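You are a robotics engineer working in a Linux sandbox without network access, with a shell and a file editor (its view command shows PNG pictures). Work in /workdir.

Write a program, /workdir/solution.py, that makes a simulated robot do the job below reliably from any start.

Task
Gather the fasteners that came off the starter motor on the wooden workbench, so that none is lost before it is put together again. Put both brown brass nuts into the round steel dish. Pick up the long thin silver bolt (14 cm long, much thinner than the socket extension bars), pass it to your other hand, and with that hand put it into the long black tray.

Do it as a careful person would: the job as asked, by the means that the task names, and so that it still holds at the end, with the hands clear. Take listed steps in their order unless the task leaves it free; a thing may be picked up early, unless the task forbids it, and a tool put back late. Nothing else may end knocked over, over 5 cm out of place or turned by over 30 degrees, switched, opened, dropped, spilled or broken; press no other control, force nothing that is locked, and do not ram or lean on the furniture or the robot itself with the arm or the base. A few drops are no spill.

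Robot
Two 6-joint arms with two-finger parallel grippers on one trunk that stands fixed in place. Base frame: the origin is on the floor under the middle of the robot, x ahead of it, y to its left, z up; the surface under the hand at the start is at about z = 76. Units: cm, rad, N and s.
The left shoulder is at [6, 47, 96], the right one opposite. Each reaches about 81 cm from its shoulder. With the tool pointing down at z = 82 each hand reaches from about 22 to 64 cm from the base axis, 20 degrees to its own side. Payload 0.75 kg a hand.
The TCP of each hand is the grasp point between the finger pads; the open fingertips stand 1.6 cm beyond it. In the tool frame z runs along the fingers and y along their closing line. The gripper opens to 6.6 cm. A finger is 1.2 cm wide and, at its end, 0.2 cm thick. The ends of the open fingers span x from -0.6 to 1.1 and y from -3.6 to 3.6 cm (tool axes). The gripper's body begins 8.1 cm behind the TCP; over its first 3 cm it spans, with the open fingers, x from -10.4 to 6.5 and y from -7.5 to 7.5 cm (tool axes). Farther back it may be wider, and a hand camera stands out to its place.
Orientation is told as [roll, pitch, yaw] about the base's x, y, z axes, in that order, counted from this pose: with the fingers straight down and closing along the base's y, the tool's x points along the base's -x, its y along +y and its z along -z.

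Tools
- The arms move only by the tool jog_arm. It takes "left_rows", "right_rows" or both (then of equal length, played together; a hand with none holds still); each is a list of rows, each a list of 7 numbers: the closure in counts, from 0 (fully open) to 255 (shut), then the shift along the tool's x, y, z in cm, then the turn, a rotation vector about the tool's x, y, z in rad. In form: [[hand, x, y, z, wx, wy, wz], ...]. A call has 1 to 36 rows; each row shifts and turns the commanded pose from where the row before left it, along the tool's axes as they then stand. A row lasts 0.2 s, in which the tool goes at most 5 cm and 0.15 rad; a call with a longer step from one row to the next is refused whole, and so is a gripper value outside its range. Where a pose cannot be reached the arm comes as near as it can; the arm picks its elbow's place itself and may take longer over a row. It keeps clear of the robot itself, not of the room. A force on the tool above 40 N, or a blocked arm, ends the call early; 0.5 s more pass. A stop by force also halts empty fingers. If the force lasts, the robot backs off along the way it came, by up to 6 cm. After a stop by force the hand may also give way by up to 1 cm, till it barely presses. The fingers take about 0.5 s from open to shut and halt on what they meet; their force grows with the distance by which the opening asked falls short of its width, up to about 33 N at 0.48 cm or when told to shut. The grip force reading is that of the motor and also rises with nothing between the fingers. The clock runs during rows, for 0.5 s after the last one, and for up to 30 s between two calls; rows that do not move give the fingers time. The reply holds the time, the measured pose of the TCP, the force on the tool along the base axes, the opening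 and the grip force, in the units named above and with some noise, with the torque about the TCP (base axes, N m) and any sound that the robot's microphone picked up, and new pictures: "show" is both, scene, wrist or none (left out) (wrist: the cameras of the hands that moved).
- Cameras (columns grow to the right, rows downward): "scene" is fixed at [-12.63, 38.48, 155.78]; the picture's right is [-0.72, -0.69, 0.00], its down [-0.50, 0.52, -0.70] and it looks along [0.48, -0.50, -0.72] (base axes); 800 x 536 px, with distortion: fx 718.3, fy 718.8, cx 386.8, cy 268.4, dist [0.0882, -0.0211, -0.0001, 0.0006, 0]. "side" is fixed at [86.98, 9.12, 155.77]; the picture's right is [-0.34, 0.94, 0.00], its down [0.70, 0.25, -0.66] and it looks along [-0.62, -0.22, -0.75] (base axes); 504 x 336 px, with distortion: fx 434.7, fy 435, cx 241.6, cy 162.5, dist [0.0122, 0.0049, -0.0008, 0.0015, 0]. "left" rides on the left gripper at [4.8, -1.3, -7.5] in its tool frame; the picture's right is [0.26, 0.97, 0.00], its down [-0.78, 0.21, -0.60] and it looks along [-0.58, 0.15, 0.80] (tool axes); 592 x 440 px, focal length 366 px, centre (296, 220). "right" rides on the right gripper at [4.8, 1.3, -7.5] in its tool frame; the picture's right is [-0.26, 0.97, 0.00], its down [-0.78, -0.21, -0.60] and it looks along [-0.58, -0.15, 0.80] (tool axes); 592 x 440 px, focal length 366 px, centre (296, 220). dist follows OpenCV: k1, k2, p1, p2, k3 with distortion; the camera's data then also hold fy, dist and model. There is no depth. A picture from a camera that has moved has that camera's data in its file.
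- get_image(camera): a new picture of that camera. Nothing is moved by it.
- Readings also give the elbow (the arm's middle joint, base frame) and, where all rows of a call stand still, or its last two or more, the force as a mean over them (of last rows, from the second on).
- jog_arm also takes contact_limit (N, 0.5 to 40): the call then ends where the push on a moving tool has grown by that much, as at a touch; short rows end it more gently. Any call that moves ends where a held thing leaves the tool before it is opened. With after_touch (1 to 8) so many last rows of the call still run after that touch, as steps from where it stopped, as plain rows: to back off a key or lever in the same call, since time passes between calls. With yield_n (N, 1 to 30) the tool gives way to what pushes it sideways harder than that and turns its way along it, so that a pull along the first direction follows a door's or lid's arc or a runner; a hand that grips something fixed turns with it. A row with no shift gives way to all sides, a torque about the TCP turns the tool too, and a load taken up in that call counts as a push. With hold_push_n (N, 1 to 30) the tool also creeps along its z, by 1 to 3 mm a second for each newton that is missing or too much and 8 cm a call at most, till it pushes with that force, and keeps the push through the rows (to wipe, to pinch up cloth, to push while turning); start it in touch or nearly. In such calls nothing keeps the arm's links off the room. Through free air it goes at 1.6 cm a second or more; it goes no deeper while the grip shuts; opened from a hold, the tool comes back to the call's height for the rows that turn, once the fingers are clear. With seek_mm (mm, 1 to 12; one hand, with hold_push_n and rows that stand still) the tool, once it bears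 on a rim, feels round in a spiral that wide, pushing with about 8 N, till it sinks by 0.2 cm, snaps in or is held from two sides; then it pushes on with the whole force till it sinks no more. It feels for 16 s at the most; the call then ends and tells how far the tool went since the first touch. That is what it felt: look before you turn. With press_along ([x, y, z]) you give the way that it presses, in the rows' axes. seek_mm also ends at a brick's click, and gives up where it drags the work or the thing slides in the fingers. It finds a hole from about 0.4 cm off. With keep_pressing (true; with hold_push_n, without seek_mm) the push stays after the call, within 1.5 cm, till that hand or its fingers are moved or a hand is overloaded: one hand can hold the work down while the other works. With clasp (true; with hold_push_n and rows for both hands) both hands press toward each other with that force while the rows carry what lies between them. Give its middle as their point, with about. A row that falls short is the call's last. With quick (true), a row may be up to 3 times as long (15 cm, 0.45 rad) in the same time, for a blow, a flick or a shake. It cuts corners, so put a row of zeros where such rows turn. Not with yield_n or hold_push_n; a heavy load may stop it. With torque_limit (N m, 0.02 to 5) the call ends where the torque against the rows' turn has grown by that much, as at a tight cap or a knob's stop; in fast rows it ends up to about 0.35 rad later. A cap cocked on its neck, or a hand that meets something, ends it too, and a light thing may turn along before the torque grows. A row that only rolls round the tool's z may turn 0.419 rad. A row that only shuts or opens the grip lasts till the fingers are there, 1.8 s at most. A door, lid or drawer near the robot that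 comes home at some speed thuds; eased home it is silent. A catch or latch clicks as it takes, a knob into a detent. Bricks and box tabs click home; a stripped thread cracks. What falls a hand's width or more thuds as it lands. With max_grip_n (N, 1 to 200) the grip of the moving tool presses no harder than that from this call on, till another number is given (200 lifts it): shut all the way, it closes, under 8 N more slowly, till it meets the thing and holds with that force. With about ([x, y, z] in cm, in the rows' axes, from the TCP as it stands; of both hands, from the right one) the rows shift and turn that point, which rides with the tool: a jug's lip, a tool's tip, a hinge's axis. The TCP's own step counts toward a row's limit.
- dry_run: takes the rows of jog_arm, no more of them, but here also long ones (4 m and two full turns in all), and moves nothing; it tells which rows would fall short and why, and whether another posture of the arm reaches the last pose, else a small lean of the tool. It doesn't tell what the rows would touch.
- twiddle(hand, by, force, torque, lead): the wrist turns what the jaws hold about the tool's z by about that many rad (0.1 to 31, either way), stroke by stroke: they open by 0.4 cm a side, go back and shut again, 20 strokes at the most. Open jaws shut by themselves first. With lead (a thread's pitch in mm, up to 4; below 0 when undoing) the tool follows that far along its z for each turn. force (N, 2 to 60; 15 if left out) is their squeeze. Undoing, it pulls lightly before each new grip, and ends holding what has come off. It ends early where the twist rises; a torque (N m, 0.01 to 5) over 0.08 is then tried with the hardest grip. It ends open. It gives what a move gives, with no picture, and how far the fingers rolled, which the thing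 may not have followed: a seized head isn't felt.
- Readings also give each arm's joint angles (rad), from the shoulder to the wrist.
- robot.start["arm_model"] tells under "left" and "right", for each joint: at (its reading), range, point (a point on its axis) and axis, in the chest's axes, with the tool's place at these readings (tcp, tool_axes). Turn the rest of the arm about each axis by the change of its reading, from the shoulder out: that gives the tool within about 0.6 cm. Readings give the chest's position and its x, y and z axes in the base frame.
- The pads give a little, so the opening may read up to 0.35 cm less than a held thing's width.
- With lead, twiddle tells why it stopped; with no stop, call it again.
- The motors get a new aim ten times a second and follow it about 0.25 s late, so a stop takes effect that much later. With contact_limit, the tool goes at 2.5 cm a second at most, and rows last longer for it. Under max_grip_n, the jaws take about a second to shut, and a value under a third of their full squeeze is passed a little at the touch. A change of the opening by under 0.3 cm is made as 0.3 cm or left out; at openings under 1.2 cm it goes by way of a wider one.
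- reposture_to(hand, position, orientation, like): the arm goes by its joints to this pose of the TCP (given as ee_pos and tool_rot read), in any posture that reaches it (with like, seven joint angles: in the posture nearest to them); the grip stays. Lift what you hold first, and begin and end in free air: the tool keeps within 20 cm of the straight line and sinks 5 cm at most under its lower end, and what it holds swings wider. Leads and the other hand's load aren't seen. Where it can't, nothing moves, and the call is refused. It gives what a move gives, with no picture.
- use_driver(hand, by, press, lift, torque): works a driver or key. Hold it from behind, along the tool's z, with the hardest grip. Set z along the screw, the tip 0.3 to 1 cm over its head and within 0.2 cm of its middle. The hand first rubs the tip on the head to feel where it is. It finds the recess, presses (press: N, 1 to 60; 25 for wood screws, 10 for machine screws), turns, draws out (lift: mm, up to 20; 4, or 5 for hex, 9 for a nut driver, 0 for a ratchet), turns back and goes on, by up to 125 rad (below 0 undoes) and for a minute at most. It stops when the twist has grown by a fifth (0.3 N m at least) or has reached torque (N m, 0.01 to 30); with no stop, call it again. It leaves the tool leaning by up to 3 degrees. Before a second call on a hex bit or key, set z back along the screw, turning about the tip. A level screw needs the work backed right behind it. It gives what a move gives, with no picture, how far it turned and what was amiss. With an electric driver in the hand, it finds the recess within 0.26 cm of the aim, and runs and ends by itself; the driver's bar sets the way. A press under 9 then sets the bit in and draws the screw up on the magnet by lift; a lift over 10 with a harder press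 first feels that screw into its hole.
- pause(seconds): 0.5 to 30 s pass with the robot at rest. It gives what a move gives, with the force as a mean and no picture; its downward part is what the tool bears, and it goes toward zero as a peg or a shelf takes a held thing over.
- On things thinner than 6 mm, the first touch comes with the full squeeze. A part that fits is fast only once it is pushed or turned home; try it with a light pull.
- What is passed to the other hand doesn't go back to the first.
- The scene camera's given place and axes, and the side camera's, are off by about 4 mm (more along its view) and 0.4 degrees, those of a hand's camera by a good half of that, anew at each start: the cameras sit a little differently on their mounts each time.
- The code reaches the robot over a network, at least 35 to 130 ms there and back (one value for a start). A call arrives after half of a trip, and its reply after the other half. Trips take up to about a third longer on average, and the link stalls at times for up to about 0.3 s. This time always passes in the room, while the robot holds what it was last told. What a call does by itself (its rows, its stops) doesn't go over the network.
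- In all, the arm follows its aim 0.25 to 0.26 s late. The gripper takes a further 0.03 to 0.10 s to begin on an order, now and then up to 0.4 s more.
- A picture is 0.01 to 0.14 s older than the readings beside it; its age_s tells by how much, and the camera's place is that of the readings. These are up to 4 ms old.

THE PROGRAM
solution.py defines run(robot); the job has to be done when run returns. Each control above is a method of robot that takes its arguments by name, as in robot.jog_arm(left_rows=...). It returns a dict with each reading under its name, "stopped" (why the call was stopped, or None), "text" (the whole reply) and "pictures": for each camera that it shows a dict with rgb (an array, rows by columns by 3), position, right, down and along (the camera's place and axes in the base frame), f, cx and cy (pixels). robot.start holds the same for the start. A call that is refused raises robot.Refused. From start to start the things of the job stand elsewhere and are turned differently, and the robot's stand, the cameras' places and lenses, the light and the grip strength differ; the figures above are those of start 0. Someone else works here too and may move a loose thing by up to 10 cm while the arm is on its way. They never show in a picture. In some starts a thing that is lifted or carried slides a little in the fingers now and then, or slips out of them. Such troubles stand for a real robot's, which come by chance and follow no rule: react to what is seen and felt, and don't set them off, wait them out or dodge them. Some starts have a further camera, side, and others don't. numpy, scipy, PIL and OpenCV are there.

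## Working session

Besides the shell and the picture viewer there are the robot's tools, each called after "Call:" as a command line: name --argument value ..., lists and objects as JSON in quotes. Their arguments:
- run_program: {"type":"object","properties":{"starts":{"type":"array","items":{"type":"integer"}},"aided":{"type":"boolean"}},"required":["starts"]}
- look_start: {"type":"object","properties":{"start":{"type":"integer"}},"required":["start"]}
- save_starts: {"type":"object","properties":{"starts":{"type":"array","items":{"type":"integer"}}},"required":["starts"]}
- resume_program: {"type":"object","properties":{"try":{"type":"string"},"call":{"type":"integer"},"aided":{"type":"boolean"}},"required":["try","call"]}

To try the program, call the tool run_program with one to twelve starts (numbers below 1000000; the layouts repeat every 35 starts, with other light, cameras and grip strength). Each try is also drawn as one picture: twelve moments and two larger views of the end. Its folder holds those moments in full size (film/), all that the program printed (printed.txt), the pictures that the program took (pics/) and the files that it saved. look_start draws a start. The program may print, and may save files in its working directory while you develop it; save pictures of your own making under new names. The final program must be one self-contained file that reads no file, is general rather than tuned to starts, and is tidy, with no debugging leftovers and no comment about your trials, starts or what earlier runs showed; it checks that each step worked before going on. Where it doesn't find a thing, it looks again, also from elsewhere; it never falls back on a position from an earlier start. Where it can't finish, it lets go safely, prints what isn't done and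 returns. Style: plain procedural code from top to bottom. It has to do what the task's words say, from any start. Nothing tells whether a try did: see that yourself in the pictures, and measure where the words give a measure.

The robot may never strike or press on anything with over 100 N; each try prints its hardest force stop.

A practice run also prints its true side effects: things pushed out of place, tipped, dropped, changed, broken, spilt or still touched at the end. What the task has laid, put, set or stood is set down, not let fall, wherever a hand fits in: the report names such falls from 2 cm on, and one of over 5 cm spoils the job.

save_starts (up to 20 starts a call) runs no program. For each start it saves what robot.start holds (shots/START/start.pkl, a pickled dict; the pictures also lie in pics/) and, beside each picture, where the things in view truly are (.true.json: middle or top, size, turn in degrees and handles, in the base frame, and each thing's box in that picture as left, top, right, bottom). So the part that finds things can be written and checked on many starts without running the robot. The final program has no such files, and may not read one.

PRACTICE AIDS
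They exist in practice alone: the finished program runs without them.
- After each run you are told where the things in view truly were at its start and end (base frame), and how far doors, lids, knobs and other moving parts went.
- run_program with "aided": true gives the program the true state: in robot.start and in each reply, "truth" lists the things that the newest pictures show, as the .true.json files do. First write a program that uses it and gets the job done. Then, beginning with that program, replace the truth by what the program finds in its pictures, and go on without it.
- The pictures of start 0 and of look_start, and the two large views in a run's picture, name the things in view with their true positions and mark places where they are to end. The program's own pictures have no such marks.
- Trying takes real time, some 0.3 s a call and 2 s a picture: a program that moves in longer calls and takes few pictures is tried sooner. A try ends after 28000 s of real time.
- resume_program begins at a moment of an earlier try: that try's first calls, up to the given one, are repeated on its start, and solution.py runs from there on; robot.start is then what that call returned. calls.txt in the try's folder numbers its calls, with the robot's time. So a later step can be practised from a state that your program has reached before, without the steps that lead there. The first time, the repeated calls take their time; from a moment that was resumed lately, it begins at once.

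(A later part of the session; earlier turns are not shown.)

```bash
cd /workdir && cat dev/p3_job.py
```

```text
# ---------------------------------------------------------------- looking round

# Places of the finger ends, with yaw and pitch in degrees, from which each hand looks over the bench.
LOOKOUTS = {"left": [(27, 30, 101, 0, 0), (27, 14, 103, 0, -8), (27, 1, 99, 10, 0), (38, 27, 99, -65, 0)],
            "right": [(27, -42, 101, 0, 0), (27, -24, 103, 0, -8), (27, -4, 100, 0, 0), (29, 2, 95, 25, 8),
                      (36, -12, 97, 70, 5)]}
MORE_LOOKOUTS = {"left": [(44, 34, 98, -20, -15), (44, 16, 96, -20, -5), (40, 3, 95, -50, 10), (34, 8, 99, 60, -5)],
                 "right": [(44, -52, 98, 10, -15), (46, -32, 98, 20, -15), (44, -14, 96, 20, -5),
                           (34, -16, 99, -60, -5)]}
CARRY_Z, TRAVEL_Z = BENCH + 7.5, BENCH + 13


def park(arm):
    tip = np.array([27, SIDE[arm.hand] * 42, BENCH + 25])
    if gap(pose(arm)[0], tip) > 3:
        travel(arm, tip, DOWN, TRAVEL_Z)


def look_round(job, lookouts):
    views = []
    park(job.arms[1])
    for arm in job.arms:
        for *tip, yaw, pitch in lookouts[arm.hand]:
            axes = tool_axes(*np.radians([yaw, pitch]))
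            travel(arm, drawn_in(arm, np.array(tip, float), axes), axes, TRAVEL_Z)
            views.append(look(arm))
        if arm is job.arms[0]:
            park(arm)
    return views


def nuts_in(dish, view):
    nuts = find_nuts(view, around(dish.place, 10), dish.floor + 0.3)
    return [nut for nut in nuts if outside_rim(dish, nut) < -dish.inset]


def bolts_in(tray, view):
    """The bright rods on the tray's floor, clear of the gleaming edges round it."""
    return [rod for rod in find_rods(view, view.light, around(tray.place, 16), tray.floor + 0.3)
            if rod.length > 5 and outside_rim(tray, rod.ends.mean(axis=0)) < -2.7]


def look_into(job, vessel, things_in, count):
    """What lies in a vessel, seen between the open fingers of the right hand, from up to three
    places until count things are found."""
    arm, found = job.arms[1], []
    for back, spin in ((8, 0), (4, 0.3), (6, -0.6)):
        yaw = wrap(vessel.yaw - 0.4, np.pi) + 0.4 + spin
        tip, axes = at_height(vessel.place - back * level(yaw), BENCH + 19), tool_axes(yaw, -0.1)
        tip[0] = max(tip[0], NEAREST_X + 1)
        travel(arm, drawn_in(arm, tip, axes), axes, TRAVEL_Z)
        found = max(found, things_in(vessel, look(arm)), key=len)
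        if len(found) >= count:
            break
    return found


def whole_bolt(rod, middle=None):
    """Both ends of the bolt, of which rod is a piece; without a true end it lies about middle."""
    along = unit(rod.ends[1] - rod.ends[0])
    middles = [end + sign * along * BOLT_LENGTH / 2 for end, sign, true in zip(rod.ends, (1, -1), rod.true) if true]
    if not middles:
        middles = rod.ends if middle is None else [rod.ends[0] + along * (along @ (middle - rod.ends[0]))]
    return np.mean(middles, axis=0) + np.outer([-1, 1], along) * BOLT_LENGTH / 2


def take_stock(job, views):
    """Find the vessels, what lies loose on the bench and what stands in the way."""
    for vessel in (job.dish, job.tray):
        fit = fit_vessel(vessel, views, *guess_vessel(vessel, views))
        vessel.place, vessel.yaw = (fit.place, fit.yaw) if fit.contrast > 0.3 and fit.seen > 0.4 else (None, 0)
    vessels = [vessel for vessel in (job.dish, job.tray) if vessel.place is not None]

    sightings = [nut for view in views for nut in find_nuts(view)
                 if all(outside_rim(vessel, nut) > -vessel.inset for vessel in vessels)]
    job.nuts = []
    while sightings and len(job.nuts) < 2:
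        groups = [[other for other in sightings if gap(nut, other) < 1] for nut in sightings]
        job.nuts.append(np.median(max(groups[::-1], key=len), axis=0))
        sightings = [nut for nut in sightings if gap(nut, job.nuts[-1]) >= 1]

    rods = [rod for rod in map(find_bolt, views) if rod and rod.length > 6]
    job.bolt = whole_bolt(max(rods, key=lambda rod: rod.length + 3 * sum(rod.true))) if rods else None

    tops = np.array([from_above(view, [view.grey > 0.5], BENCH + 5, AREA, 0.5) for view in views])
    cells = np.indices(tops.shape[2:]).transpose(1, 2, 0) * 0.5 + [AREA[0], AREA[2]]
    free = np.any(tops[:, 0] * (1 - tops[:, 1]) > 0.5, axis=0) | (cells[..., 0] < 45)
    for vessel in vessels:
        free |= outside_rim(vessel, cells) < 4
    job.clutter = ndimage.binary_opening(~free, iterations=2)


def survey(job):
    """Look over the whole bench and into the vessels, and again from elsewhere if a thing is missing."""
    views = []
    for lookouts in (LOOKOUTS, MORE_LOOKOUTS):
        views += look_round(job, lookouts)
        if not job.calibrated:
            for arm in job.arms:
                fit_camera_mount(arm, [view for view in views if view.arm is arm])
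            calibrate(job.arms, job.dish, views)
            job.calibrated = True
        take_stock(job, views)
        job.nuts_done, job.bolt_done = [], False
        if job.dish.place is not None and len(job.nuts) < 2:
            job.nuts_done = look_into(job, job.dish, nuts_in, 2 - len(job.nuts))
        if job.tray.place is not None and job.bolt is None:
            job.bolt_done = bool(look_into(job, job.tray, bolts_in, 1))
        note("survey", "dish", job.dish.place, "tray", job.tray.place, job.tray.yaw, "nuts", job.nuts, "in", job.nuts_done, "bolt", job.bolt, job.bolt_done)
        if (job.dish.place is not None and job.tray.place is not None
                and len(job.nuts) + len(job.nuts_done) >= 2 and (job.bolt_done or job.bolt is not None)):
            break


def find_again(job, arm, vessel, axes, height, offsets):
    """Make sure where a vessel stands now. Past shut fingers the camera sees only a strip of the
    bench, so if the first strip doesn't show the rim in its place, the hand scans strip by strip."""
    ahead = level(heading(-axes[:, 0]))
    sight = axes @ unit(np.array([-0.25, 0, 1]))
    camera = axes @ (arm.camera_place - TIP)
    strip = camera + sight * (vessel.rim - height - camera[2]) / sight[2]
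    for _ in range(3):
        views = []
        for offset in offsets:
            tip = drawn_in(arm, at_height(vessel.place + offset * ahead - strip, height), axes)
            if tip[0] < NEAREST_X or clash(job, tip, axes, 1) > 0:
                continue
            move(arm, tip, axes)
            views.append(look(arm))
            if len(views) == 1:
                fit = fit_vessel(vessel, views, vessel.place, vessel.yaw)
                note("confirm", vessel.name, fit, vessel.place)
                if fit.contrast > 0.6 and fit.seen > 0.1 and gap(fit.place, vessel.place) < 1.5:
                    vessel.place = fit.place
                    return
        if not views:
            break
        fit = fit_vessel(vessel, views, *guess_vessel(vessel, views))
        note("scan", vessel.name, fit)
        shift, vessel.place, vessel.yaw = gap(fit.place, vessel.place), fit.place, fit.yaw
        if shift < 3 and fit.contrast > 0.35:
            return
    raise Trouble(f"the {vessel.name} isn't where it was")


# ---------------------------------------------------------------- choosing how to hold the hand

def gripper_points(opening):
    """Points on the fingers and under the gripper's body, in tool axes from the finger ends."""
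    points = [(x, y, -8.1) for x in np.linspace(-10.4, 6.5, 9) for y in np.linspace(-7.5, 7.5, 9)]
    for depth in np.linspace(0, 9.7, 14):
        points += [(x, side * (opening / 2 + 0.2 + share * 0.35 * depth), 1.6 - depth)
                   for x in np.linspace(-0.2 * depth, 1.1 + 0.28 * depth, 3)
                   for side in (1, -1) for share in (0, 1)]
    return np.array(points) - TIP


def obstacle_tops(job, points, taken=None):
    """The height of what stands at points, with a margin, but for the thing that lies at taken."""
    rows, columns = np.round((points[:, :2] - [AREA[0], AREA[2]]) / 0.5).astype(int).T
    tops = job.clutter[np.clip(rows, 0, len(job.clutter) - 1),
                       np.clip(columns, 0, job.clutter.shape[1] - 1)] * CLUTTER_TOP
    for vessel in (job.dish, job.tray):
        if vessel.place is not None:
            distance = outside_rim(vessel, points)
            wall = np.interp(distance, [-vessel.inset - 1, -0.8], [vessel.floor, vessel.rim + 0.5])
            tops = np.maximum(tops, wall * (distance > -vessel.inset - 1) * (distance < 0.5))
    things = [nut[None] for nut in job.nuts + job.nuts_done]
    things += [] if job.bolt is None else [np.linspace(*job.bolt, 29)]
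    for thing in things:
        if taken is None or np.linalg.norm(thing - taken, axis=1).min() > 0.5:
            near = np.linalg.norm(points[:, None, :2] - thing[:, :2], axis=2).min(axis=1) < 1.1
            tops = np.maximum(tops, near * (thing[0, 2] + 0.8))
    return tops


def clash(job, tip, axes, opening):
    """How deep the gripper would be in other things, summed over its points."""
    points = tip + gripper_points(opening) @ axes.T
    return np.clip(obstacle_tops(job, points, tip + 0.3 * UP) - points[:, 2], 0, 1.5).sum()


def plan_hand(job, arm, tips, yaws, opening, rolls=(0,), steepest=35):
    """The best of the tips and ways to hold the hand there: clear of other things, within reach,
    and as upright as can be. Its cost is infinite if there is none."""
    best = SimpleNamespace(cost=np.inf)
    for pitch, roll, yaw, tip in product(range(0, steepest + 1, 5), rolls, yaws, tips):
        cost = (pitch / 15)**2 + (roll / 8)**2 + wrap(yaw - heading(tip - arm.shoulder) / 2, 2 * np.pi)**2
        axes = tool_axes(yaw, *np.radians([pitch, roll]))
        if cost < best.cost and tip[0] > NEAREST_X - 1 and reaches(arm, tip, axes, spare=0.7):
            cost += 2 * clash(job, tip, axes, opening)
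            if cost < best.cost:
                best = SimpleNamespace(cost=cost, tip=tip, axes=axes, yaw=yaw, pitch=np.radians(pitch))
    return best


def any_yaw():
    return np.radians(np.arange(-120, 121, 15))


def dish_spots(job):
    """Places on the dish's floor that are clear of a nut that is already there."""
    spots = job.dish.place + np.r_[circle(1.6, 0, 6), circle(3.0, 0, 12)] + (job.dish.floor - BENCH) * UP
    return [spot for spot in spots if all(gap(spot, nut) > 2.9 for nut in job.nuts_done)]


def bench_spots(job, room):
    """Places on the bench with nothing within room of them."""
    spots = [np.array([x, y, BENCH]) for x in range(29, 50, 4) for y in range(-56, 37, 4)]
    ring = np.concatenate([circle(radius, 0, 24) for radius in np.linspace(0, room, 6)])
    return [spot for spot in spots if not obstacle_tops(job, spot + ring).any()]


# ---------------------------------------------------------------- the steps of the job

def holds(arm, width):
    return max(width - 0.45, 0.08) < arm.opening < width + 0.4


def check_hold(arm, width, name):
    if not holds(arm, width):
        raise Trouble(f"the {name} isn't in the {arm.hand} hand")


def let_go(arm, place, axes):
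    """Set down what the hand holds, draw back along the fingers and look at it."""
    touch_down(arm, place, axes)
    set_opening(arm, arm.opening + 1.3)
    move(arm, drawn_in(arm, place - 11 * axes[:, 2], axes), axes)
    set_opening(arm, OPEN)
    return look(arm)


def hover(arm, plan, back):
    """Look at the place of a grip from back along the fingers."""
    travel(arm, plan.tip - back * plan.axes[:, 2], plan.axes, TRAVEL_Z)
    return look(arm)


def see_nut(view, place, within):
    nuts = [nut for nut in find_nuts(view, around(place, 6), place[2]) if gap(nut, place) < within]
    if not nuts:
        raise Trouble("the nut isn't where it was")
    return fit_nut(view, min(nuts, key=lambda nut: gap(nut, place)))


def pick_nut(job, arm, index, plan):
    opening = 3.0
    nut = see_nut(hover(arm, plan, 8), job.nuts[index], 2.5)
    job.nuts[index] = nut.place
    tips = [nut.place - 0.3 * UP]
    across_flats = plan_hand(job, arm, tips, nut.yaw + np.arange(-3, 3) * np.pi / 3, opening)
    plan = plan_hand(job, arm, tips, any_yaw(), opening)
    plan = across_flats if across_flats.cost < plan.cost + 3 else plan
    if plan.cost == np.inf:
        raise Trouble("the nut is out of reach")
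    note("nut", nut, "plan", plan.cost, np.degrees([plan.yaw, plan.pitch]))
    set_opening(arm, opening)
    move(arm, plan.tip - 6 * plan.axes[:, 2], plan.axes)
    place = plan.tip
    for _ in range(3):
        felt = touch_down(arm, place, plan.axes)
        seen = see_nut(look(arm), at_height(place, felt + 0.3), 1.5).place
        tip, axes = pose(arm)
        place = at_height(seen, felt)
        note("touch", felt, "off", (seen - tip) @ axes)
        if np.all(np.abs((seen - tip) @ axes)[:2] < [0.3, 0.5]):
            break
    set_opening(arm, 0)
    note("grip", arm.opening)
    check_hold(arm, NUT_WIDTH, "nut")
    del job.nuts[index]
    rise(arm, CARRY_Z)
    check_hold(arm, NUT_WIDTH, "nut")


def put_nut(job):
    """Take the nut that is easiest to take to the dish. One that no hand can bring all the way
    is set down where the other hand reaches it."""
    opening = NUT_WIDTH + 1.3
    places = [plan_hand(job, arm, dish_spots(job), any_yaw(), opening) for arm in job.arms]
    choices = [(plan_hand(job, arm, [nut - 0.3 * UP], any_yaw(), 3.0), place, arm, index)
               for arm, place in zip(job.arms, places) for index, nut in enumerate(job.nuts)]
    pick, place, arm, index = min(choices, key=lambda choice: choice[0].cost + min(choice[1].cost, 20))
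    if pick.cost == np.inf or min(plan.cost for plan in places) == np.inf:
        raise Trouble("a nut or the dish is out of reach")
    note("put_nut", arm.hand, job.nuts[index], pick.cost, place.cost)
    other = job.arms[arm is job.arms[0]]
    park(other)
    pick_nut(job, arm, index, pick)
    if place.cost < 20:
        find_again(job, arm, job.dish, place.axes, CARRY_Z, (-4.5, 0, 4.5))
        place = plan_hand(job, arm, dish_spots(job), any_yaw(), opening)
    into_dish = place.cost < 20
    if not into_dish:
        spots = [spot for spot in bench_spots(job, 4) if plan_hand(job, other, [spot], any_yaw(), 3.0).cost < 3]
        place = plan_hand(job, arm, spots, any_yaw(), opening)
        if place.cost == np.inf:
            raise Trouble("there is no place that both hands reach")
    note("place", place.cost, place.tip, np.degrees([place.yaw, place.pitch]))
    travel(arm, place.tip + 3 * UP, place.axes, CARRY_Z)
    check_hold(arm, NUT_WIDTH, "nut")
    nut = see_nut(let_go(arm, place.tip, place.axes), place.tip + 0.3 * UP, 2.0)
    note("set", nut)
    (job.nuts_done if into_dish else job.nuts).append(nut.place)


def plan_bolt_grip(job, arm, shifts):
    middle, along = job.bolt.mean(axis=0), unit(job.bolt[1] - job.bolt[0])
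    plan = plan_hand(job, arm, [middle + shift * along - 0.3 * UP for shift in shifts],
                     [heading(along), heading(-along)], 2.0, (0, -8, 8, -16, 16))
    if plan.cost == np.inf:
        raise Trouble("the bolt is out of reach")
    return plan


def pick_bolt(job, arm, shifts):
    """Take the bolt at one of the shifts from its middle. Returns the hand's pitch against the
    bolt, and how far ahead of the fingers the bolt's middle is."""
    middle = job.bolt.mean(axis=0)
    rod = find_bolt(hover(arm, plan_bolt_grip(job, arm, shifts), 8), around(middle, 12))
    if rod is None or gap(whole_bolt(rod, middle).mean(axis=0), middle) > 2.5:
        raise Trouble("the bolt isn't where it was")
    job.bolt = whole_bolt(rod, middle)
    plan = plan_bolt_grip(job, arm, shifts)
    note("bolt", job.bolt.ravel(), rod.true, rod.length, "plan", plan.cost, plan.tip, np.degrees([plan.yaw, plan.pitch]), plan.axes[2, 1])
    set_opening(arm, 2.0)
    travel(arm, plan.tip - 5 * plan.axes[:, 2], plan.axes, CARRY_Z)
    felt = touch_down(arm, plan.tip, plan.axes)
    set_opening(arm, 0)
    note("grip", arm.opening, felt, pose(arm)[0] - plan.tip)
    check_hold(arm, BOLT_WIDTH, "bolt")
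    ahead = (job.bolt.mean(axis=0) - pose(arm)[0]) @ level(plan.yaw)
    job.bolt = None
    rise(arm, CARRY_Z + 1)
    check_hold(arm, BOLT_WIDTH, "bolt")
    return plan.pitch, ahead


def see_held_bolt(arm, near, axes):
    """A point on the bolt in the other hand and its direction: two views each give a plane through it."""
    planes = []
    for aside in (1.7, -1.7):
        travel(arm, near + axes @ [0, aside, -5], axes, TRAVEL_Z + 4)
        view = look(arm)
        rods = find_rods(view, np.clip(view.grey, 0, 1), around(near, 13), near[2])
        if not rods:
            raise Trouble("the bolt isn't seen in the other hand")
        note("held", rods[0].ends.ravel(), rods[0].true)
        planes.append((unit(np.cross(*(rods[0].ends - view.origin))), view.origin))
    along = unit(np.cross(planes[0][0], planes[1][0]))
    planes.append((along, near))
    point = np.linalg.solve([normal for normal, _ in planes], [normal @ on for normal, on in planes])
    return point, along * np.sign(along[0])


def pass_bolt(job, pitch, ahead):
    """Hold the bolt out level over clear bench, and take it with the right hand near its middle.
    Returns how far ahead of the right fingers its middle is."""
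    left, right = job.arms
    clear = max(vessel.place[1] + vessel.half[0] for vessel in (job.dish, job.tray)) + 6
    middle = np.array([37, np.clip(clear, 0, 15), BENCH + 9])
    move(left, middle - [ahead, 0, 0], tool_axes(0, pitch, np.radians(-65)))
    check_hold(left, BOLT_WIDTH, "bolt")
    held = pose(left)[0]
    spacing = np.sign(ahead) * (abs(ahead) + 0.8)
    axes = tool_axes(0, 0, np.radians(40))
    point, along = see_held_bolt(right, held + [spacing, 0, 0], axes)
    point += along * ((held - point) @ along + spacing)
    note("pass", held, point, along)
    if np.linalg.norm(point - spacing * along - held) > 2.5 or along[0] < 0.8:
        raise Trouble("the bolt doesn't stand as it was taken")
    axes = turn(np.cross([1, 0, 0], along)) @ axes
    set_opening(right, 4.0)
    move(right, point - 2 * axes[:, 2], axes, within=0.3)
    move(right, point + 1.0 * axes[:, 2], axes, within=0.2)
    note("pass at", (point - pose(right)[0]) @ axes)
    set_opening(right, 0)
    note("grip", right.opening)
    check_hold(right, BOLT_WIDTH, "bolt")
    set_opening(left, 3.0)
    job.passed = True
    tip, axes = pose(left)
    move(left, tip - 7 * axes[:, 2], axes)
    park(left)
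    set_opening(left, OPEN)
    return ahead - spacing


def put_bolt(job):
    """Only the right hand touches the bolt once it has been passed."""
    left, right = job.arms
    park(left if job.passed else right)
    if job.passed:
        pitch, ahead = pick_bolt(job, right, (0, -2, 2, -4, 4))
    else:
        pitch, ahead = 0, pass_bolt(job, *pick_bolt(job, left, (-4, 4)))
    height = BENCH + 12
    rise(right, height)
    check_hold(right, BOLT_WIDTH, "bolt")
    tray = job.tray
    find_again(job, right, tray, tool_axes(wrap(tray.yaw - 0.3, np.pi) + 0.3, pitch), height, (11.5, 16, 6, 1, -4, -9))
    yaw = wrap(tray.yaw - heading(-pose(right)[1][:, 0]), np.pi) + heading(-pose(right)[1][:, 0])
    place, axes = at_height(tray.place - ahead * level(yaw), tray.floor), tool_axes(yaw, pitch)
    travel(right, place + 3 * UP, axes, height - 2)
    check_hold(right, BOLT_WIDTH, "bolt")
    view = let_go(right, place, axes)
    job.bolt_done = bool(bolts_in(tray, view) or look_into(job, tray, bolts_in, 1))


def make_safe(job, arm):
    """Set down on clear bench whatever the hand still holds, and take it out of the way, open."""
    play(arm, np.zeros((2, 6)))
    if arm.closure == 255 and arm.opening > 0.08:
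        rise(arm, CARRY_Z + 1)
        here, axes = pose(arm)
        spots = sorted(bench_spots(job, 4 if arm.opening > 0.8 else 9), key=lambda spot: gap(spot, here))
        plans = (plan_hand(job, arm, [spot], [0], 2.0, steepest=0) for spot in spots)
        plan = next((plan for plan in plans if plan.cost < np.inf), SimpleNamespace(tip=at_height(here, BENCH), axes=axes))
        travel(arm, plan.tip + 3 * UP, plan.axes, CARRY_Z + 1)
        let_go(arm, plan.tip, plan.axes)
    rise(arm, TRAVEL_Z)
    set_opening(arm, OPEN)
    park(arm)


def run(robot):
    job = SimpleNamespace(arms=[make_arm(robot, hand) for hand in HANDS], calibrated=False, passed=False,
                          dish=SimpleNamespace(**DISH, place=None, yaw=0.0),
                          tray=SimpleNamespace(**TRAY, place=None, yaw=0.0),
                          nuts=[], nuts_done=[], bolt=None, bolt_done=False)
    for attempts_left in range(5, -1, -1):
        try:
            survey(job)
            nuts_to_do = job.nuts and len(job.nuts_done) < 2 and job.dish.place is not None
            bolt_to_do = job.bolt is not None and job.tray.place is not None
            if not attempts_left or not (nuts_to_do or bolt_to_do):
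                break
            for _ in range(4):
                if nuts_to_do and job.nuts and len(job.nuts_done) < 2:
                    put_nut(job)
            if bolt_to_do:
                put_bolt(job)
            park(job.arms[0])
            if job.dish.place is not None:
                job.nuts_done = look_into(job, job.dish, nuts_in, 2)
            park(job.arms[1])
            if len(job.nuts_done) >= 2 and job.bolt_done:
                break
        except (Trouble, robot.Refused) as trouble:
            print("Starting over:", trouble)
            note("TROUBLE", trouble)
            for arm in job.arms[::-1]:
                try:
                    make_safe(job, arm)
                except (Trouble, robot.Refused) as trouble:
                    print("While clearing the hands:", trouble)
    if len(job.nuts_done) < 2:
        print(f"Not done: only {len(job.nuts_done)} of the 2 nuts seen in the dish.")
    if not job.bolt_done:
        print("Not done: the bolt wasn't seen in the tray.")
    if len(job.nuts_done) >= 2 and job.bolt_done:
        print("Done: both nuts are in the dish and the bolt is in the tray.")
```

```bash
cd /workdir && cat dev/p2_vision.py dev/p2b_find.py dev/wrap.py
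```

```text
# ---------------------------------------------------------------- pictures

def make_view(picture, arm=None):
    """A picture with its camera, and each pixel's colour measured against the bench's:
    grey is 0 on the bench and 1 on steel or black, brown rises on brass, light is log brightness."""
    rgb = picture["rgb"].astype(np.float32)
    lens = np.array([[picture["f"], 0, picture["cx"]],
                     [0, picture.get("fy", picture["f"]), picture["cy"]], [0, 0, 1.0]])
    if "dist" in picture:
        rgb = cv2.undistort(rgb, lens, np.array(picture["dist"], float))
    view = SimpleNamespace(lens=lens, arm=arm, origin=np.array(picture["position"]),
                           axes=np.array([picture["right"], picture["down"], picture["along"]]),
                           valid=np.ones(rgb.shape[:2], np.float32))
    logs = np.log(cv2.GaussianBlur(rgb, (0, 0), 0.6) + 3)
    yellow = (logs[..., 0] + logs[..., 1]) / 2 - logs[..., 2]
    wood = (yellow > 0.17) & (logs[..., 1] > 3.7) & (np.abs(logs[..., 0] - logs[..., 1]) < 0.22)
    if wood.mean() > 0.08 or arm is None or arm.bench_colour is None:
        bench = np.median(logs[wood] if wood.any() else logs.reshape(-1, 3), axis=0)
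    else:
        bench = arm.bench_colour
    view.grey = 1 - yellow / max((bench[0] + bench[1]) / 2 - bench[2], 0.15)
    view.brown = (logs[..., 0] - logs[..., 1]) - (bench[0] - bench[1])
    view.light = logs.mean(axis=2) - bench.mean()
    if arm is not None:
        arm.bench_colour, view.joints, view.opening = bench, arm.joints, arm.opening
        place_view(view)
        hide_fingers(view)
    return view


def place_view(view):
    arm = view.arm
    tcp, axes = forward(arm, view.joints + arm.offsets)
    view.origin, view.axes = tcp + axes @ arm.camera_place, arm.camera_axes @ axes.T


def finger_edges(hand, opening, side):
    """Corners of a finger's outline in tool axes, as the hand's camera sees it: the root and the
    end of its back edge, then the end and the root of its front edge."""
    y, root = side * opening / 2, -1.3 if side == SIDE[hand] else -0.4
    return np.array([[2.7, y, -4.2], [1.07, y, 1.45], [0.07, y, 1.45], [root, y, -4.6]])


def in_hand_camera(view, points, shift=0.0):
    """Pixels of points that are given in tool axes."""
    rays = (points - view.arm.camera_place - shift) @ view.arm.camera_axes.T @ view.lens.T
    return rays[..., :2] / rays[..., 2:]


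def hide_fingers(view):
    covered = np.zeros(view.grey.shape, np.uint8)
    for side in (1, -1):
        _, back, front, root = in_hand_camera(view, finger_edges(view.arm.hand, view.opening, side))
        slope = 0.45 if side == SIDE[view.arm.hand] else -0.02
        corners = [back, front, front + 900 * unit(root - front), back + [side * 900, 900],
                   back + [side * 900, 900 * slope]]
        cv2.fillPoly(covered, [np.round(corners).astype(np.int32)], 1)
    view.valid = np.float32(np.pad(cv2.dilate(covered, np.ones((9, 9)))[2:-2, 2:-2] == 0, 2))


def look(arm):
    play(arm, np.zeros((1, 6)), show=True)
    return make_view(arm.reply["pictures"][arm.hand], arm)


def project(view, points):
    rays = (points - view.origin) @ view.axes.T @ view.lens.T
    return np.where(rays[..., 2:] > 1, rays[..., :2] / np.maximum(rays[..., 2:], 1), -1e3)


def ray(view, pixel):
    return np.linalg.solve(view.lens, [pixel[0], pixel[1], 1]) @ view.axes


def on_plane(view, pixel, z):
    direction = ray(view, pixel)
    return view.origin + direction * (z - view.origin[2]) / direction[2]


def sample(image, pixels):
    return ndimage.map_coordinates(image, [pixels[..., 1], pixels[..., 0]], order=1)


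def sees(view, points):
    return sample(view.valid, project(view, np.atleast_2d(points))) > 0.99


def from_above(view, images, z, area, step):
    """The images as they lie on the level z; rows run along x and columns along y. The first one
    returned tells where the view shows that level, near enough and steeply enough to be of use."""
    xs, ys = np.arange(area[0], area[1], step), np.arange(area[2], area[3], step)
    corner = np.array([xs[0], ys[0], z]) - view.origin
    mapping = view.lens @ view.axes @ np.c_[[0, step, 0], [step, 0, 0], corner]
    tops = [cv2.warpPerspective(np.float32(image), mapping, (len(ys), len(xs)),
                                flags=cv2.INTER_LINEAR | cv2.WARP_INVERSE_MAP)
            for image in [view.valid, *images]]
    dx, dy = xs[:, None] - view.origin[0], ys - view.origin[1]
    ahead = dx * view.axes[2, 0] + dy * view.axes[2, 1] + corner[2] * view.axes[2, 2] > 1
    tops[0] = np.float32((tops[0] > 0.99) & ahead & (np.hypot(dx, dy) < -2.4 * corner[2]))
    return tops


def cell_point(area, step, row, column, z):
    return np.array([area[0] + row * step, area[2] + column * step, z])


def around(point, reach):
    return point[0] - reach, point[0] + reach, point[1] - reach, point[1] + reach


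def climb(score, start, steps):
    """Compass search for a maximum of score, with one set of step sizes after another."""
    best = np.array(start, float)
    for level_index, sizes in enumerate(steps):
        value = score(best, level_index)
        for _ in range(12):
            trials = [best + sign * move_by for move_by in np.diag(sizes) if move_by.any()
                      for sign in (1, -1)]
            values = [score(trial, level_index) for trial in trials]
            if max(values) <= value:
                break
            best, value = trials[int(np.argmax(values))], max(values)
    return best


def fit_camera_mount(arm, views):
    """Shift the hand camera on its mount until the fingers' edges lie where the views show them."""
    ends = np.array([finger_edges(arm.hand, OPEN, side) for side in (1, -1)])
    ends[:, 0, 1] += [0.15, -1.0] if arm.hand == "left" else [1.0, -0.15]
    shares = np.linspace(0.1, 0.9, 12)[:, None]
    dark = np.min([np.clip(view.grey, 0, 1) * (view.light < -0.4) for view in views], axis=0)

    def contrast(shift, width):
        total = 0.0
        for side, corners in zip((1, -1), in_hand_camera(views[0], ends, shift)):
            for a, b in ((corners[1], corners[0]), (corners[2], corners[1]), (corners[3], corners[2])):
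                if np.linalg.norm(b - a) > 150:
                    a, b = (a, a + 150 * unit(b - a)) if a[1] < b[1] else (b + 150 * unit(a - b), b)
                inward = side * unit(np.array([a[1] - b[1], b[0] - a[0]]))
                across = np.linspace(0.2, 1, 5)[:, None, None] * width * inward
                line = a + shares * (b - a)
                total += np.mean(sample(dark, line + across) - sample(dark, line - across))
        return total - 0.3 * (shift @ shift)

    widths = (24, 10, 4, 2)
    arm.camera_place = arm.camera_place + climb(
        lambda shift, i: contrast(shift, widths[i]), np.zeros(3),
        [np.full(3, size) for size in (0.12, 0.06, 0.03, 0.015)])
    for view in views:
        place_view(view)
        hide_fingers(view)


# ---------------------------------------------------------------- finding the things

def circle(radius, z, count):
    angles = np.arange(count) * 2 * np.pi / count
    return np.c_[radius * np.cos(angles), radius * np.sin(angles), np.full(count, z)]


def vessel_shape(vessel):
    """Points that span a vessel's outline, from the middle of its base."""
    rim = circle(vessel.corner, vessel.rim - BENCH, 36)
    rim[:, :2] += np.sign(rim[:, :2].round(6)) * (vessel.half - vessel.corner)
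    return np.r_[rim, rim * np.r_[1 - vessel.inset / vessel.half, 1] - vessel.skirt * UP]


def outside_rim(vessel, points, place=None, yaw=None):
    """How far outside a vessel's rim points lie, seen from above; negative inside."""
    place, yaw = (vessel.place, vessel.yaw) if place is None else (place, yaw)
    beyond = np.abs((points[..., :2] - place[:2]) @ about_z(yaw)[:2, :2]) - vessel.half + vessel.corner
    return (np.linalg.norm(np.maximum(beyond, 0), axis=-1) + np.minimum(beyond.max(axis=-1), 0)
            - vessel.corner)


def outline_contrast(view, image, points, width):
    """For 80 places round the outline of a convex thing: by how much the image is higher just
    inside than just outside, and whether the view shows that place."""
    z = points[:, 2].max()
    rays = points - view.origin
    flat = view.origin + rays * (z - view.origin[2]) / rays[:, 2:]
    hull = flat[cv2.convexHull(np.float32(flat[:, :2]), returnPoints=False)[:, 0]]
    edges = np.roll(hull, -1, axis=0) - hull
    lengths = np.linalg.norm(edges, axis=1)
    way = (np.arange(80) + 0.5) / 80 * lengths.sum()
    index = np.searchsorted(np.cumsum(lengths), way)
    along = edges[index] / lengths[index, None]
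    line = hull[index] + along * (way - np.cumsum(lengths)[index] + lengths[index])[:, None]
    across = np.array([0.2, 0.6, 1])[:, None, None] * width * np.cross(along, UP)
    inside, outside = project(view, line - across), project(view, line + across)
    seen = np.minimum(sample(view.valid, inside), sample(view.valid, outside)) > 0.99
    contrast = (sample(image, inside) - sample(image, outside)) * seen
    return contrast.mean(axis=0), seen.mean(axis=0)


def fit_outline(views, images, shape, place, yaw, widths, turning):
    """Shift a shape over its level, and turn it, onto its outline in the views. Returns its place,
    its yaw, the mean contrast along the outline, and how much of an outline was seen in all."""
    def contrasts(values, width):
        points = shape @ about_z(values[2]).T + at_height(values, place[2])
        return np.array([outline_contrast(view, image, points, width)
                         for view, image in zip(views, images)]).transpose(1, 0, 2)

    best = climb(lambda values, i: contrasts(values, widths[i])[0].sum(), [place[0], place[1], yaw],
                 [np.array([1, 1, turning]) * width / 3 for width in widths])
    contrast, seen = contrasts(best, widths[1])
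    return SimpleNamespace(place=at_height(best, place[2]), yaw=best[2], seen=seen.sum() / 80,
                           contrast=contrast.sum() / max(seen.sum(), 1))


def ring_mean(image, inner, outer, step):
    size = int(outer / step) + 1
    distance = np.hypot(*np.mgrid[-size:size + 1, -size:size + 1]) * step
    kernel = np.float32((distance >= inner) & (distance <= outer))
    return cv2.filter2D(image, -1, kernel / kernel.sum(), borderType=cv2.BORDER_CONSTANT)


def find_nuts(view, area=AREA, z=NUT_Z):
    """Small dark spots that are yellower and redder than the bench, the clearest first."""
    step = 0.1
    valid, *tops = from_above(view, [np.clip(view.grey, -1.5, 1), view.brown, view.light], z, area, step)
    core, ring = ring_mean(valid, 0.25, 0.65, step), ring_mean(valid, 1.1, 1.6, step)
    grey, brown, light = [ring_mean(top * valid, 0.25, 0.65, step) / np.maximum(core, 0.01) for top in tops]
    grey_round, light_round = [ring_mean(top * valid, 1.1, 1.6, step) / np.maximum(ring, 0.01)
                               for top in tops[::2]]
    on_steel = np.clip(grey_round, 0, 1)
    score = np.min([(0.4 * on_steel - grey) / 0.8, (grey_round - grey) / 0.8, (brown + 0.03 * on_steel) / 0.12,
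                    (light_round - light) / 0.6, (light_round + 1.3) / 0.6], axis=0) * (core > 0.9) * (ring > 0.3)
    spots, count = ndimage.label(score > 0.3)
    found = [(score[spots == i].max(), ndimage.center_of_mass(score, spots, i)) for i in range(1, count + 1)]
    return [cell_point(area, step, *cell, z) for best, cell in sorted(found, reverse=True) if best > 0.55]


def fit_nut(view, place):
    """A nut's middle, and the heading of one of its corners, from a near view."""
    brass = np.clip(-view.grey, 0, 0.7) + np.clip(-view.light, 0, 0.9)
    shape = np.r_[circle(0.75, 0.27, 6), circle(0.75, -0.27, 6)]
    fits = [fit_outline([view], [brass], shape, place, yaw, (0.25, 0.1, 0.05), 1.5)
            for yaw in np.arange(3) * np.pi / 9]
    return max(fits, key=lambda fit: fit.contrast)


def find_rods(view, image, area=AREA, z=BOLT_Z):
    """Thin straight things that stand out in the image, the longest first. Of each: its two ends,
    the thicker one first, and for each end whether it is a true end or only the last part seen."""
    step = 0.1
    valid, top = from_above(view, [image], z, area, step)
    valid = np.pad(valid[8:-8, 8:-8], 8)
    top = cv2.GaussianBlur(np.where(valid > 0, top, 1), (0, 0), 0.7)
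    wide = cv2.getStructuringElement(cv2.MORPH_ELLIPSE, (15, 15))
    ridge = cv2.morphologyEx(top, cv2.MORPH_TOPHAT, wide) * valid
    count, labels, boxes, _ = cv2.connectedComponentsWithStats(np.uint8(ridge > 0.4))
    rods = []
    for i in np.flatnonzero(boxes[:, cv2.CC_STAT_AREA] > 60)[1:]:
        cells = np.argwhere(labels == i) * step + [area[0], area[2]]
        middle = cells.mean(axis=0)
        axes = np.linalg.svd(cells - middle, full_matrices=False)[2]
        along, across = axes @ (cells - middle).T
        if not (3 < np.ptp(along) < BOLT_LENGTH + 2.5 and across.std() < 0.25):
            continue
        if np.sum(along > along.max() - 1) > np.sum(along < along.min() + 1):
            along, axes = -along, -axes
        way = np.r_[axes[0], 0]
        ends = at_height(middle, z) + np.outer([along.min(), along.max()], way)
        beyond = [end + sign * np.linspace(0, 0.9, 4)[:, None] * way for end, sign in zip(ends, (-1, 1))]
        true = [bool(sees(view, points).all() and sample(image, project(view, points[2:])).max() < 0.45)
                for points in beyond]
        rods.append(SimpleNamespace(ends=ends, true=true, length=np.ptp(along), view=view))
    return sorted(rods, key=lambda rod: -rod.length)


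def find_bolt(view, area=AREA):
    """The longest piece of a thin rod that is steel, not black, or None."""
    for rod in find_rods(view, np.clip(view.grey, 0, 1), area):
        line = project(view, np.linspace(*rod.ends, 30))
        if -1.45 < np.median(sample(view.light, line)) and (rod.length > BOLT_LENGTH - 2 or not all(rod.true)):
            return rod
    return None


def colourless(view):
    return np.interp(cv2.GaussianBlur(view.grey, (0, 0), 1), [0.1, 0.9, 1.4, 1.8], [0, 1, 1, 0])


def guess_vessel(vessel, views):
    """The place and yaw at which the vessel's shape best fills a colourless patch of the bench.
    Where the views leave that open, it is taken to be near where it was last seen."""
    step = 0.5
    tops = np.array([from_above(view, [colourless(view) * np.interp(view.light, *vessel.light)],
                                vessel.rim - vessel.skirt / 5, AREA, step) for view in views])
    evidence = (tops[:, 0] * (2 * tops[:, 1] - 1)).sum(axis=0) / np.maximum(tops[:, 0].sum(axis=0), 1)
    offsets = np.mgrid[-36:37, -36:37].transpose(1, 2, 0) * step
    cells = np.indices(evidence.shape).transpose(1, 2, 0) * step + [AREA[0], AREA[2]]
    scores = []
    for yaw in vessel.yaws:
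        distance = outside_rim(vessel, offsets, np.zeros(2), yaw)
        inside, outside = distance < -0.7, (distance > 1.2) & (distance < 3.2)
        kernel = np.float32(inside / inside.sum() - outside / outside.sum())
        score = cv2.filter2D(evidence, -1, kernel, borderType=cv2.BORDER_CONSTANT)
        if vessel.place is not None:
            score -= 0.003 * np.linalg.norm(cells - vessel.place[:2], axis=2)
            score -= 0.02 * abs(wrap(yaw - vessel.yaw, np.pi))
        scores.append(np.where(cells[..., 0] > NEAREST_X, score, -9))
    index, row, column = np.unravel_index(np.argmax(scores), np.shape(scores))
    return at_height(cells[row, column], BENCH), vessel.yaws[index]


def fit_vessel(vessel, views, place, yaw):
    return fit_outline(views, [colourless(view) for view in views], vessel_shape(vessel), place, yaw,
                       (3, 1.2, 0.5, 0.2), 0.1 * (len(vessel.yaws) > 1))


def calibrate(arms, dish, views):
    """Find the joint offsets with which the views of both hands agree on where things lie."""
    marks = []
    for view in views:
        bolt = find_bolt(view)
        points = [("nut", nut) for nut in find_nuts(view)]
        points += [("end", end) for end, true in zip(bolt.ends, bolt.true) if true] if bolt else []
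        marks += [(kind, view, project(view, point), point[2]) for kind, point in points]

    def places(offsets, marks):
        for arm, values in zip(arms, offsets.reshape(2, 6)):
            arm.offsets = values
        for view in views:
            place_view(view)
        return np.array([on_plane(view, pixel, z)[:2] for _, view, pixel, z in marks])

    def misses(offsets, marks, pairs, scale):
        at = places(offsets, marks)
        apart = at[pairs[:, 0]] - at[pairs[:, 1]]
        softened = apart / np.sqrt(1 + (apart**2).sum(axis=1, keepdims=True) / scale**2)
        return np.r_[softened.ravel() / 0.25, offsets / np.tile(OFFSET_SPREAD, 2)]

    offsets = np.zeros(12)
    for scales in ((4, 2, 1), (1, 0.5, 0.3)):
        near = guess_vessel(dish, views)
        fits = [(view, fit_vessel(dish, [view], *near)) for view in views]
        used = marks + [("dish", view, project(view, at_height(fit.place, dish.rim)), dish.rim)
                        for view, fit in fits if fit.contrast > 0.5 and fit.seen > 0.28]
        at = places(offsets, used)
        pairs = np.array([(i, j) for (i, a), (j, b) in combinations(enumerate(used), 2)
                          if a[0] == b[0] and a[1] is not b[1] and gap(at[i], at[j]) < 7])
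        for scale in scales if len(pairs) else ():
            offsets = least_squares(misses, offsets, args=(used, pairs, scale), x_scale=0.02).x
        places(offsets, used)


# ---- development only: record every reply
import pickle as _pickle, traceback as _tb, zlib as _z
_LOG = []
_OUT = open('out.txt', 'w')
def _fmt(x):
    if isinstance(x, (bool, np.bool_, str, int, Exception)) or x is None: return str(x)
    if isinstance(x, (float, np.floating)): return f'{x:.2f}'
    if isinstance(x, SimpleNamespace): return '{' + ' '.join(k + '=' + _fmt(v) for k, v in vars(x).items()) + '}'
    if isinstance(x, (list, tuple, np.ndarray)): return '[' + ' '.join(_fmt(v) for v in x) + ']'
    return str(x)
def note(*a): print(len(_LOG) - 1, *map(_fmt, a), file=_OUT, flush=True)
class _Rec:
    def __init__(s, r): s.r = r; s.start = r.start; s.Refused = r.Refused; _LOG.append(('start', {}, r.start))
    def __getattr__(s, n):
        f = getattr(s.r, n)
        def g(**kw):
            out = f(**kw)
            o = dict(out); o['pictures'] = {k: {**p, 'rgb': None} for k, p in out.get('pictures', {}).items()}
            _LOG.append((n, kw, o)); return out
        return g
_run, _cal, _CAL = run, calibrate, {}
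def calibrate(arms, *a):
    _cal(arms, *a)
    for arm in arms: _CAL[arm.hand] = (arm.offsets, arm.camera_place); note('cal', arm.hand, np.degrees(arm.offsets))
def run(robot):
    np.set_printoptions(precision=2, suppress=True, linewidth=200)
    try: _run(_Rec(robot))
    except Exception: print(_tb.format_exc()[-900:])
    _pickle.dump((_LOG, _CAL), open('log.pkl', 'wb'))
```

```bash
cd /workdir && cat dev/replay.py dev/show.py; ls runs; python dev/replay.py 010_start24 97 116
```

```text
import sys; exec(open('/workdir/dev/dv.py').read())
np.set_printoptions(precision=0,suppress=True,linewidth=220)
log,cal=pickle.load(open(f'/workdir/runs/{sys.argv[1]}/log.pkl','rb'))
rb=SimpleNamespace(start=log[0][2]); A={h:make_arm(rb,h) for h in HANDS}
for h in cal: A[h].offsets=cal[h][0]
C={h:forward(A[h],A[h].joints) for h in HANDS}
f=lambda a,d=0:' '.join(f'{x:.{d}f}' for x in a)
for i,(n,kw,r) in enumerate(log[1:],1):
    if n=='get_image': continue
    h=kw.get('hand') or ('left' if 'left_rows' in kw else 'right'); a=A[h]; q0=a.joints; c0=inverse(a,*C[h])
    p,R=C[h]; take_readings(a,r)
    if n=='jog_arm' and not r['stopped']:
        for row in kw[h+'_rows']: p=p+R@row[1:4]; R=R@turn(row[4:])
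    else: p,R=forward(a,a.joints)
    C[h]=(p,R); c=inverse(a,p,R)
    if int(sys.argv[2])<=i<int(sys.argv[3]): print(i,n[:3],h[0],len(kw.get(h+'_rows',[])),'tip',f(pose(a)[0],2),'| dq',f((a.joints-q0)*1000),'| lag',f((c-a.joints)*1000),'| F',f(r[h+'_wrist_force']),'| w',r[h+'_gripper_width'],'STOP' if r['stopped'] else '')
import sys; exec(open('/workdir/dev/dv.py').read())
import glob
run=sys.argv[1]; ims=[]
for n in sys.argv[4:]:
    f=glob.glob(f'/workdir/runs/{run}/pics/{int(n):03d}_*.png')[0]; im=cv2.resize(cv2.imread(f),(592,440)); cv2.putText(im,n,(5,430),0,0.8,(0,0,255),2); ims.append(im)
grid(ims,int(sys.argv[2]),scale=float(sys.argv[3]))
003_start0
004_start14
004_start27
007_start11
007_start13
007_start15
007_start24
007_start47
007_start61
008_start0
009_start0
010_start15
010_start24
010_start47
010_start7
97 jog l 1 tip 48.34 9.01 83.23 | dq 0 0 3 0 -3 -2 | lag -2 -6 34 4 -15 -6 | F 2 -3 5 | w 6.57 
98 jog l 4 tip 48.34 9.11 83.07 | dq 1 1 4 0 -2 1 | lag -3 -7 30 3 -13 -7 | F -9 5 3 | w 2.01 
99 jog l 1 tip 48.93 8.38 83.24 | dq -4 29 -62 4 13 -12 | lag -7 -6 19 6 -15 -7 | F -21 20 -0 | w 2.01 
100 jog l 1 tip 48.42 8.60 80.70 | dq -4 3 79 2 -72 -2 | lag -7 12 6 8 -8 -5 | F 2 -1 4 | w 2.01 
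101 jog l 3 tip 48.35 8.44 76.59 | dq -5 69 4 5 -64 -2 | lag -3 -7 24 4 -20 -1 | F -16 16 4 | w 2.01 
102 jog l 1 tip 48.37 8.42 76.37 | dq 0 -5 17 -1 -20 1 | lag 1 -44 25 1 -13 1 | F 23 -20 -4 | w 2.01 
103 jog l 1 tip 48.34 8.47 76.61 | dq 2 -6 5 -4 2 3 | lag 3 -53 22 3 -7 0 | F 19 -18 -8 | w 2.01 
104 jog l 1 tip 48.85 8.21 77.73 | dq 3 -13 -14 -0 4 2 | lag 2 -49 4 5 -5 -3 | F 2 -3 -8 | w 2.01 
105 jog l 1 tip 48.70 8.47 76.71 | dq 1 23 -11 2 8 -5 | lag 0 -8 27 5 -12 -1 | F -9 8 4 | w 2.01 
106 jog l 1 tip 48.43 8.74 76.38 | dq 0 -3 18 0 -5 2 | lag -1 -45 30 5 -14 -0 | F 23 -20 -4 | w 2.01 
107 jog l 1 tip 48.54 8.57 76.38 | dq -1 -6 11 -0 -19 -1 | lag -2 -38 26 5 -18 1 | F 14 -13 -2 | w 2.01 
108 jog l 1 tip 48.95 8.08 76.39 | dq -0 13 -27 -3 -5 5 | lag -3 5 17 8 -18 -3 | F -24 22 8 | w 2.05 
109 jog l 1 tip 48.94 8.13 76.39 | dq -2 -5 10 8 -7 -5 | lag -1 -30 30 4 -10 -1 | F 22 -20 -2 | w 1.98 
110 jog l 1 tip 48.66 8.40 76.37 | dq 0 -12 24 -1 -4 1 | lag 0 -20 20 -1 1 -1 | F 22 -20 -1 | w 1.98 
111 jog l 1 tip 48.51 8.49 76.37 | dq 1 2 -4 -4 11 2 | lag 1 19 -12 -1 1 -2 | F -21 18 7 | w 2.01 
112 jog l 1 tip 48.52 8.43 76.35 | dq 0 9 -17 -2 13 1 | lag 1 19 -2 2 -13 -5 | F -23 21 11 | w 1.95 
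113 jog l 1 tip 48.52 8.32 76.34 | dq -1 -2 4 -2 -8 -3 | lag 2 21 12 6 -19 -5 | F 10 -10 17 | w 2.08 
114 jog l 1 tip 48.51 8.25 76.53 | dq 0 3 -12 -3 13 -0 | lag -0 -3 12 3 -13 0 | F -19 16 2 | w 2.01 
115 jog l 4 tip 48.70 8.16 76.78 | dq 0 -0 -8 2 2 0 | lag -1 -3 21 1 -14 -0 | F 2 -2 5 | w 0.0 
```

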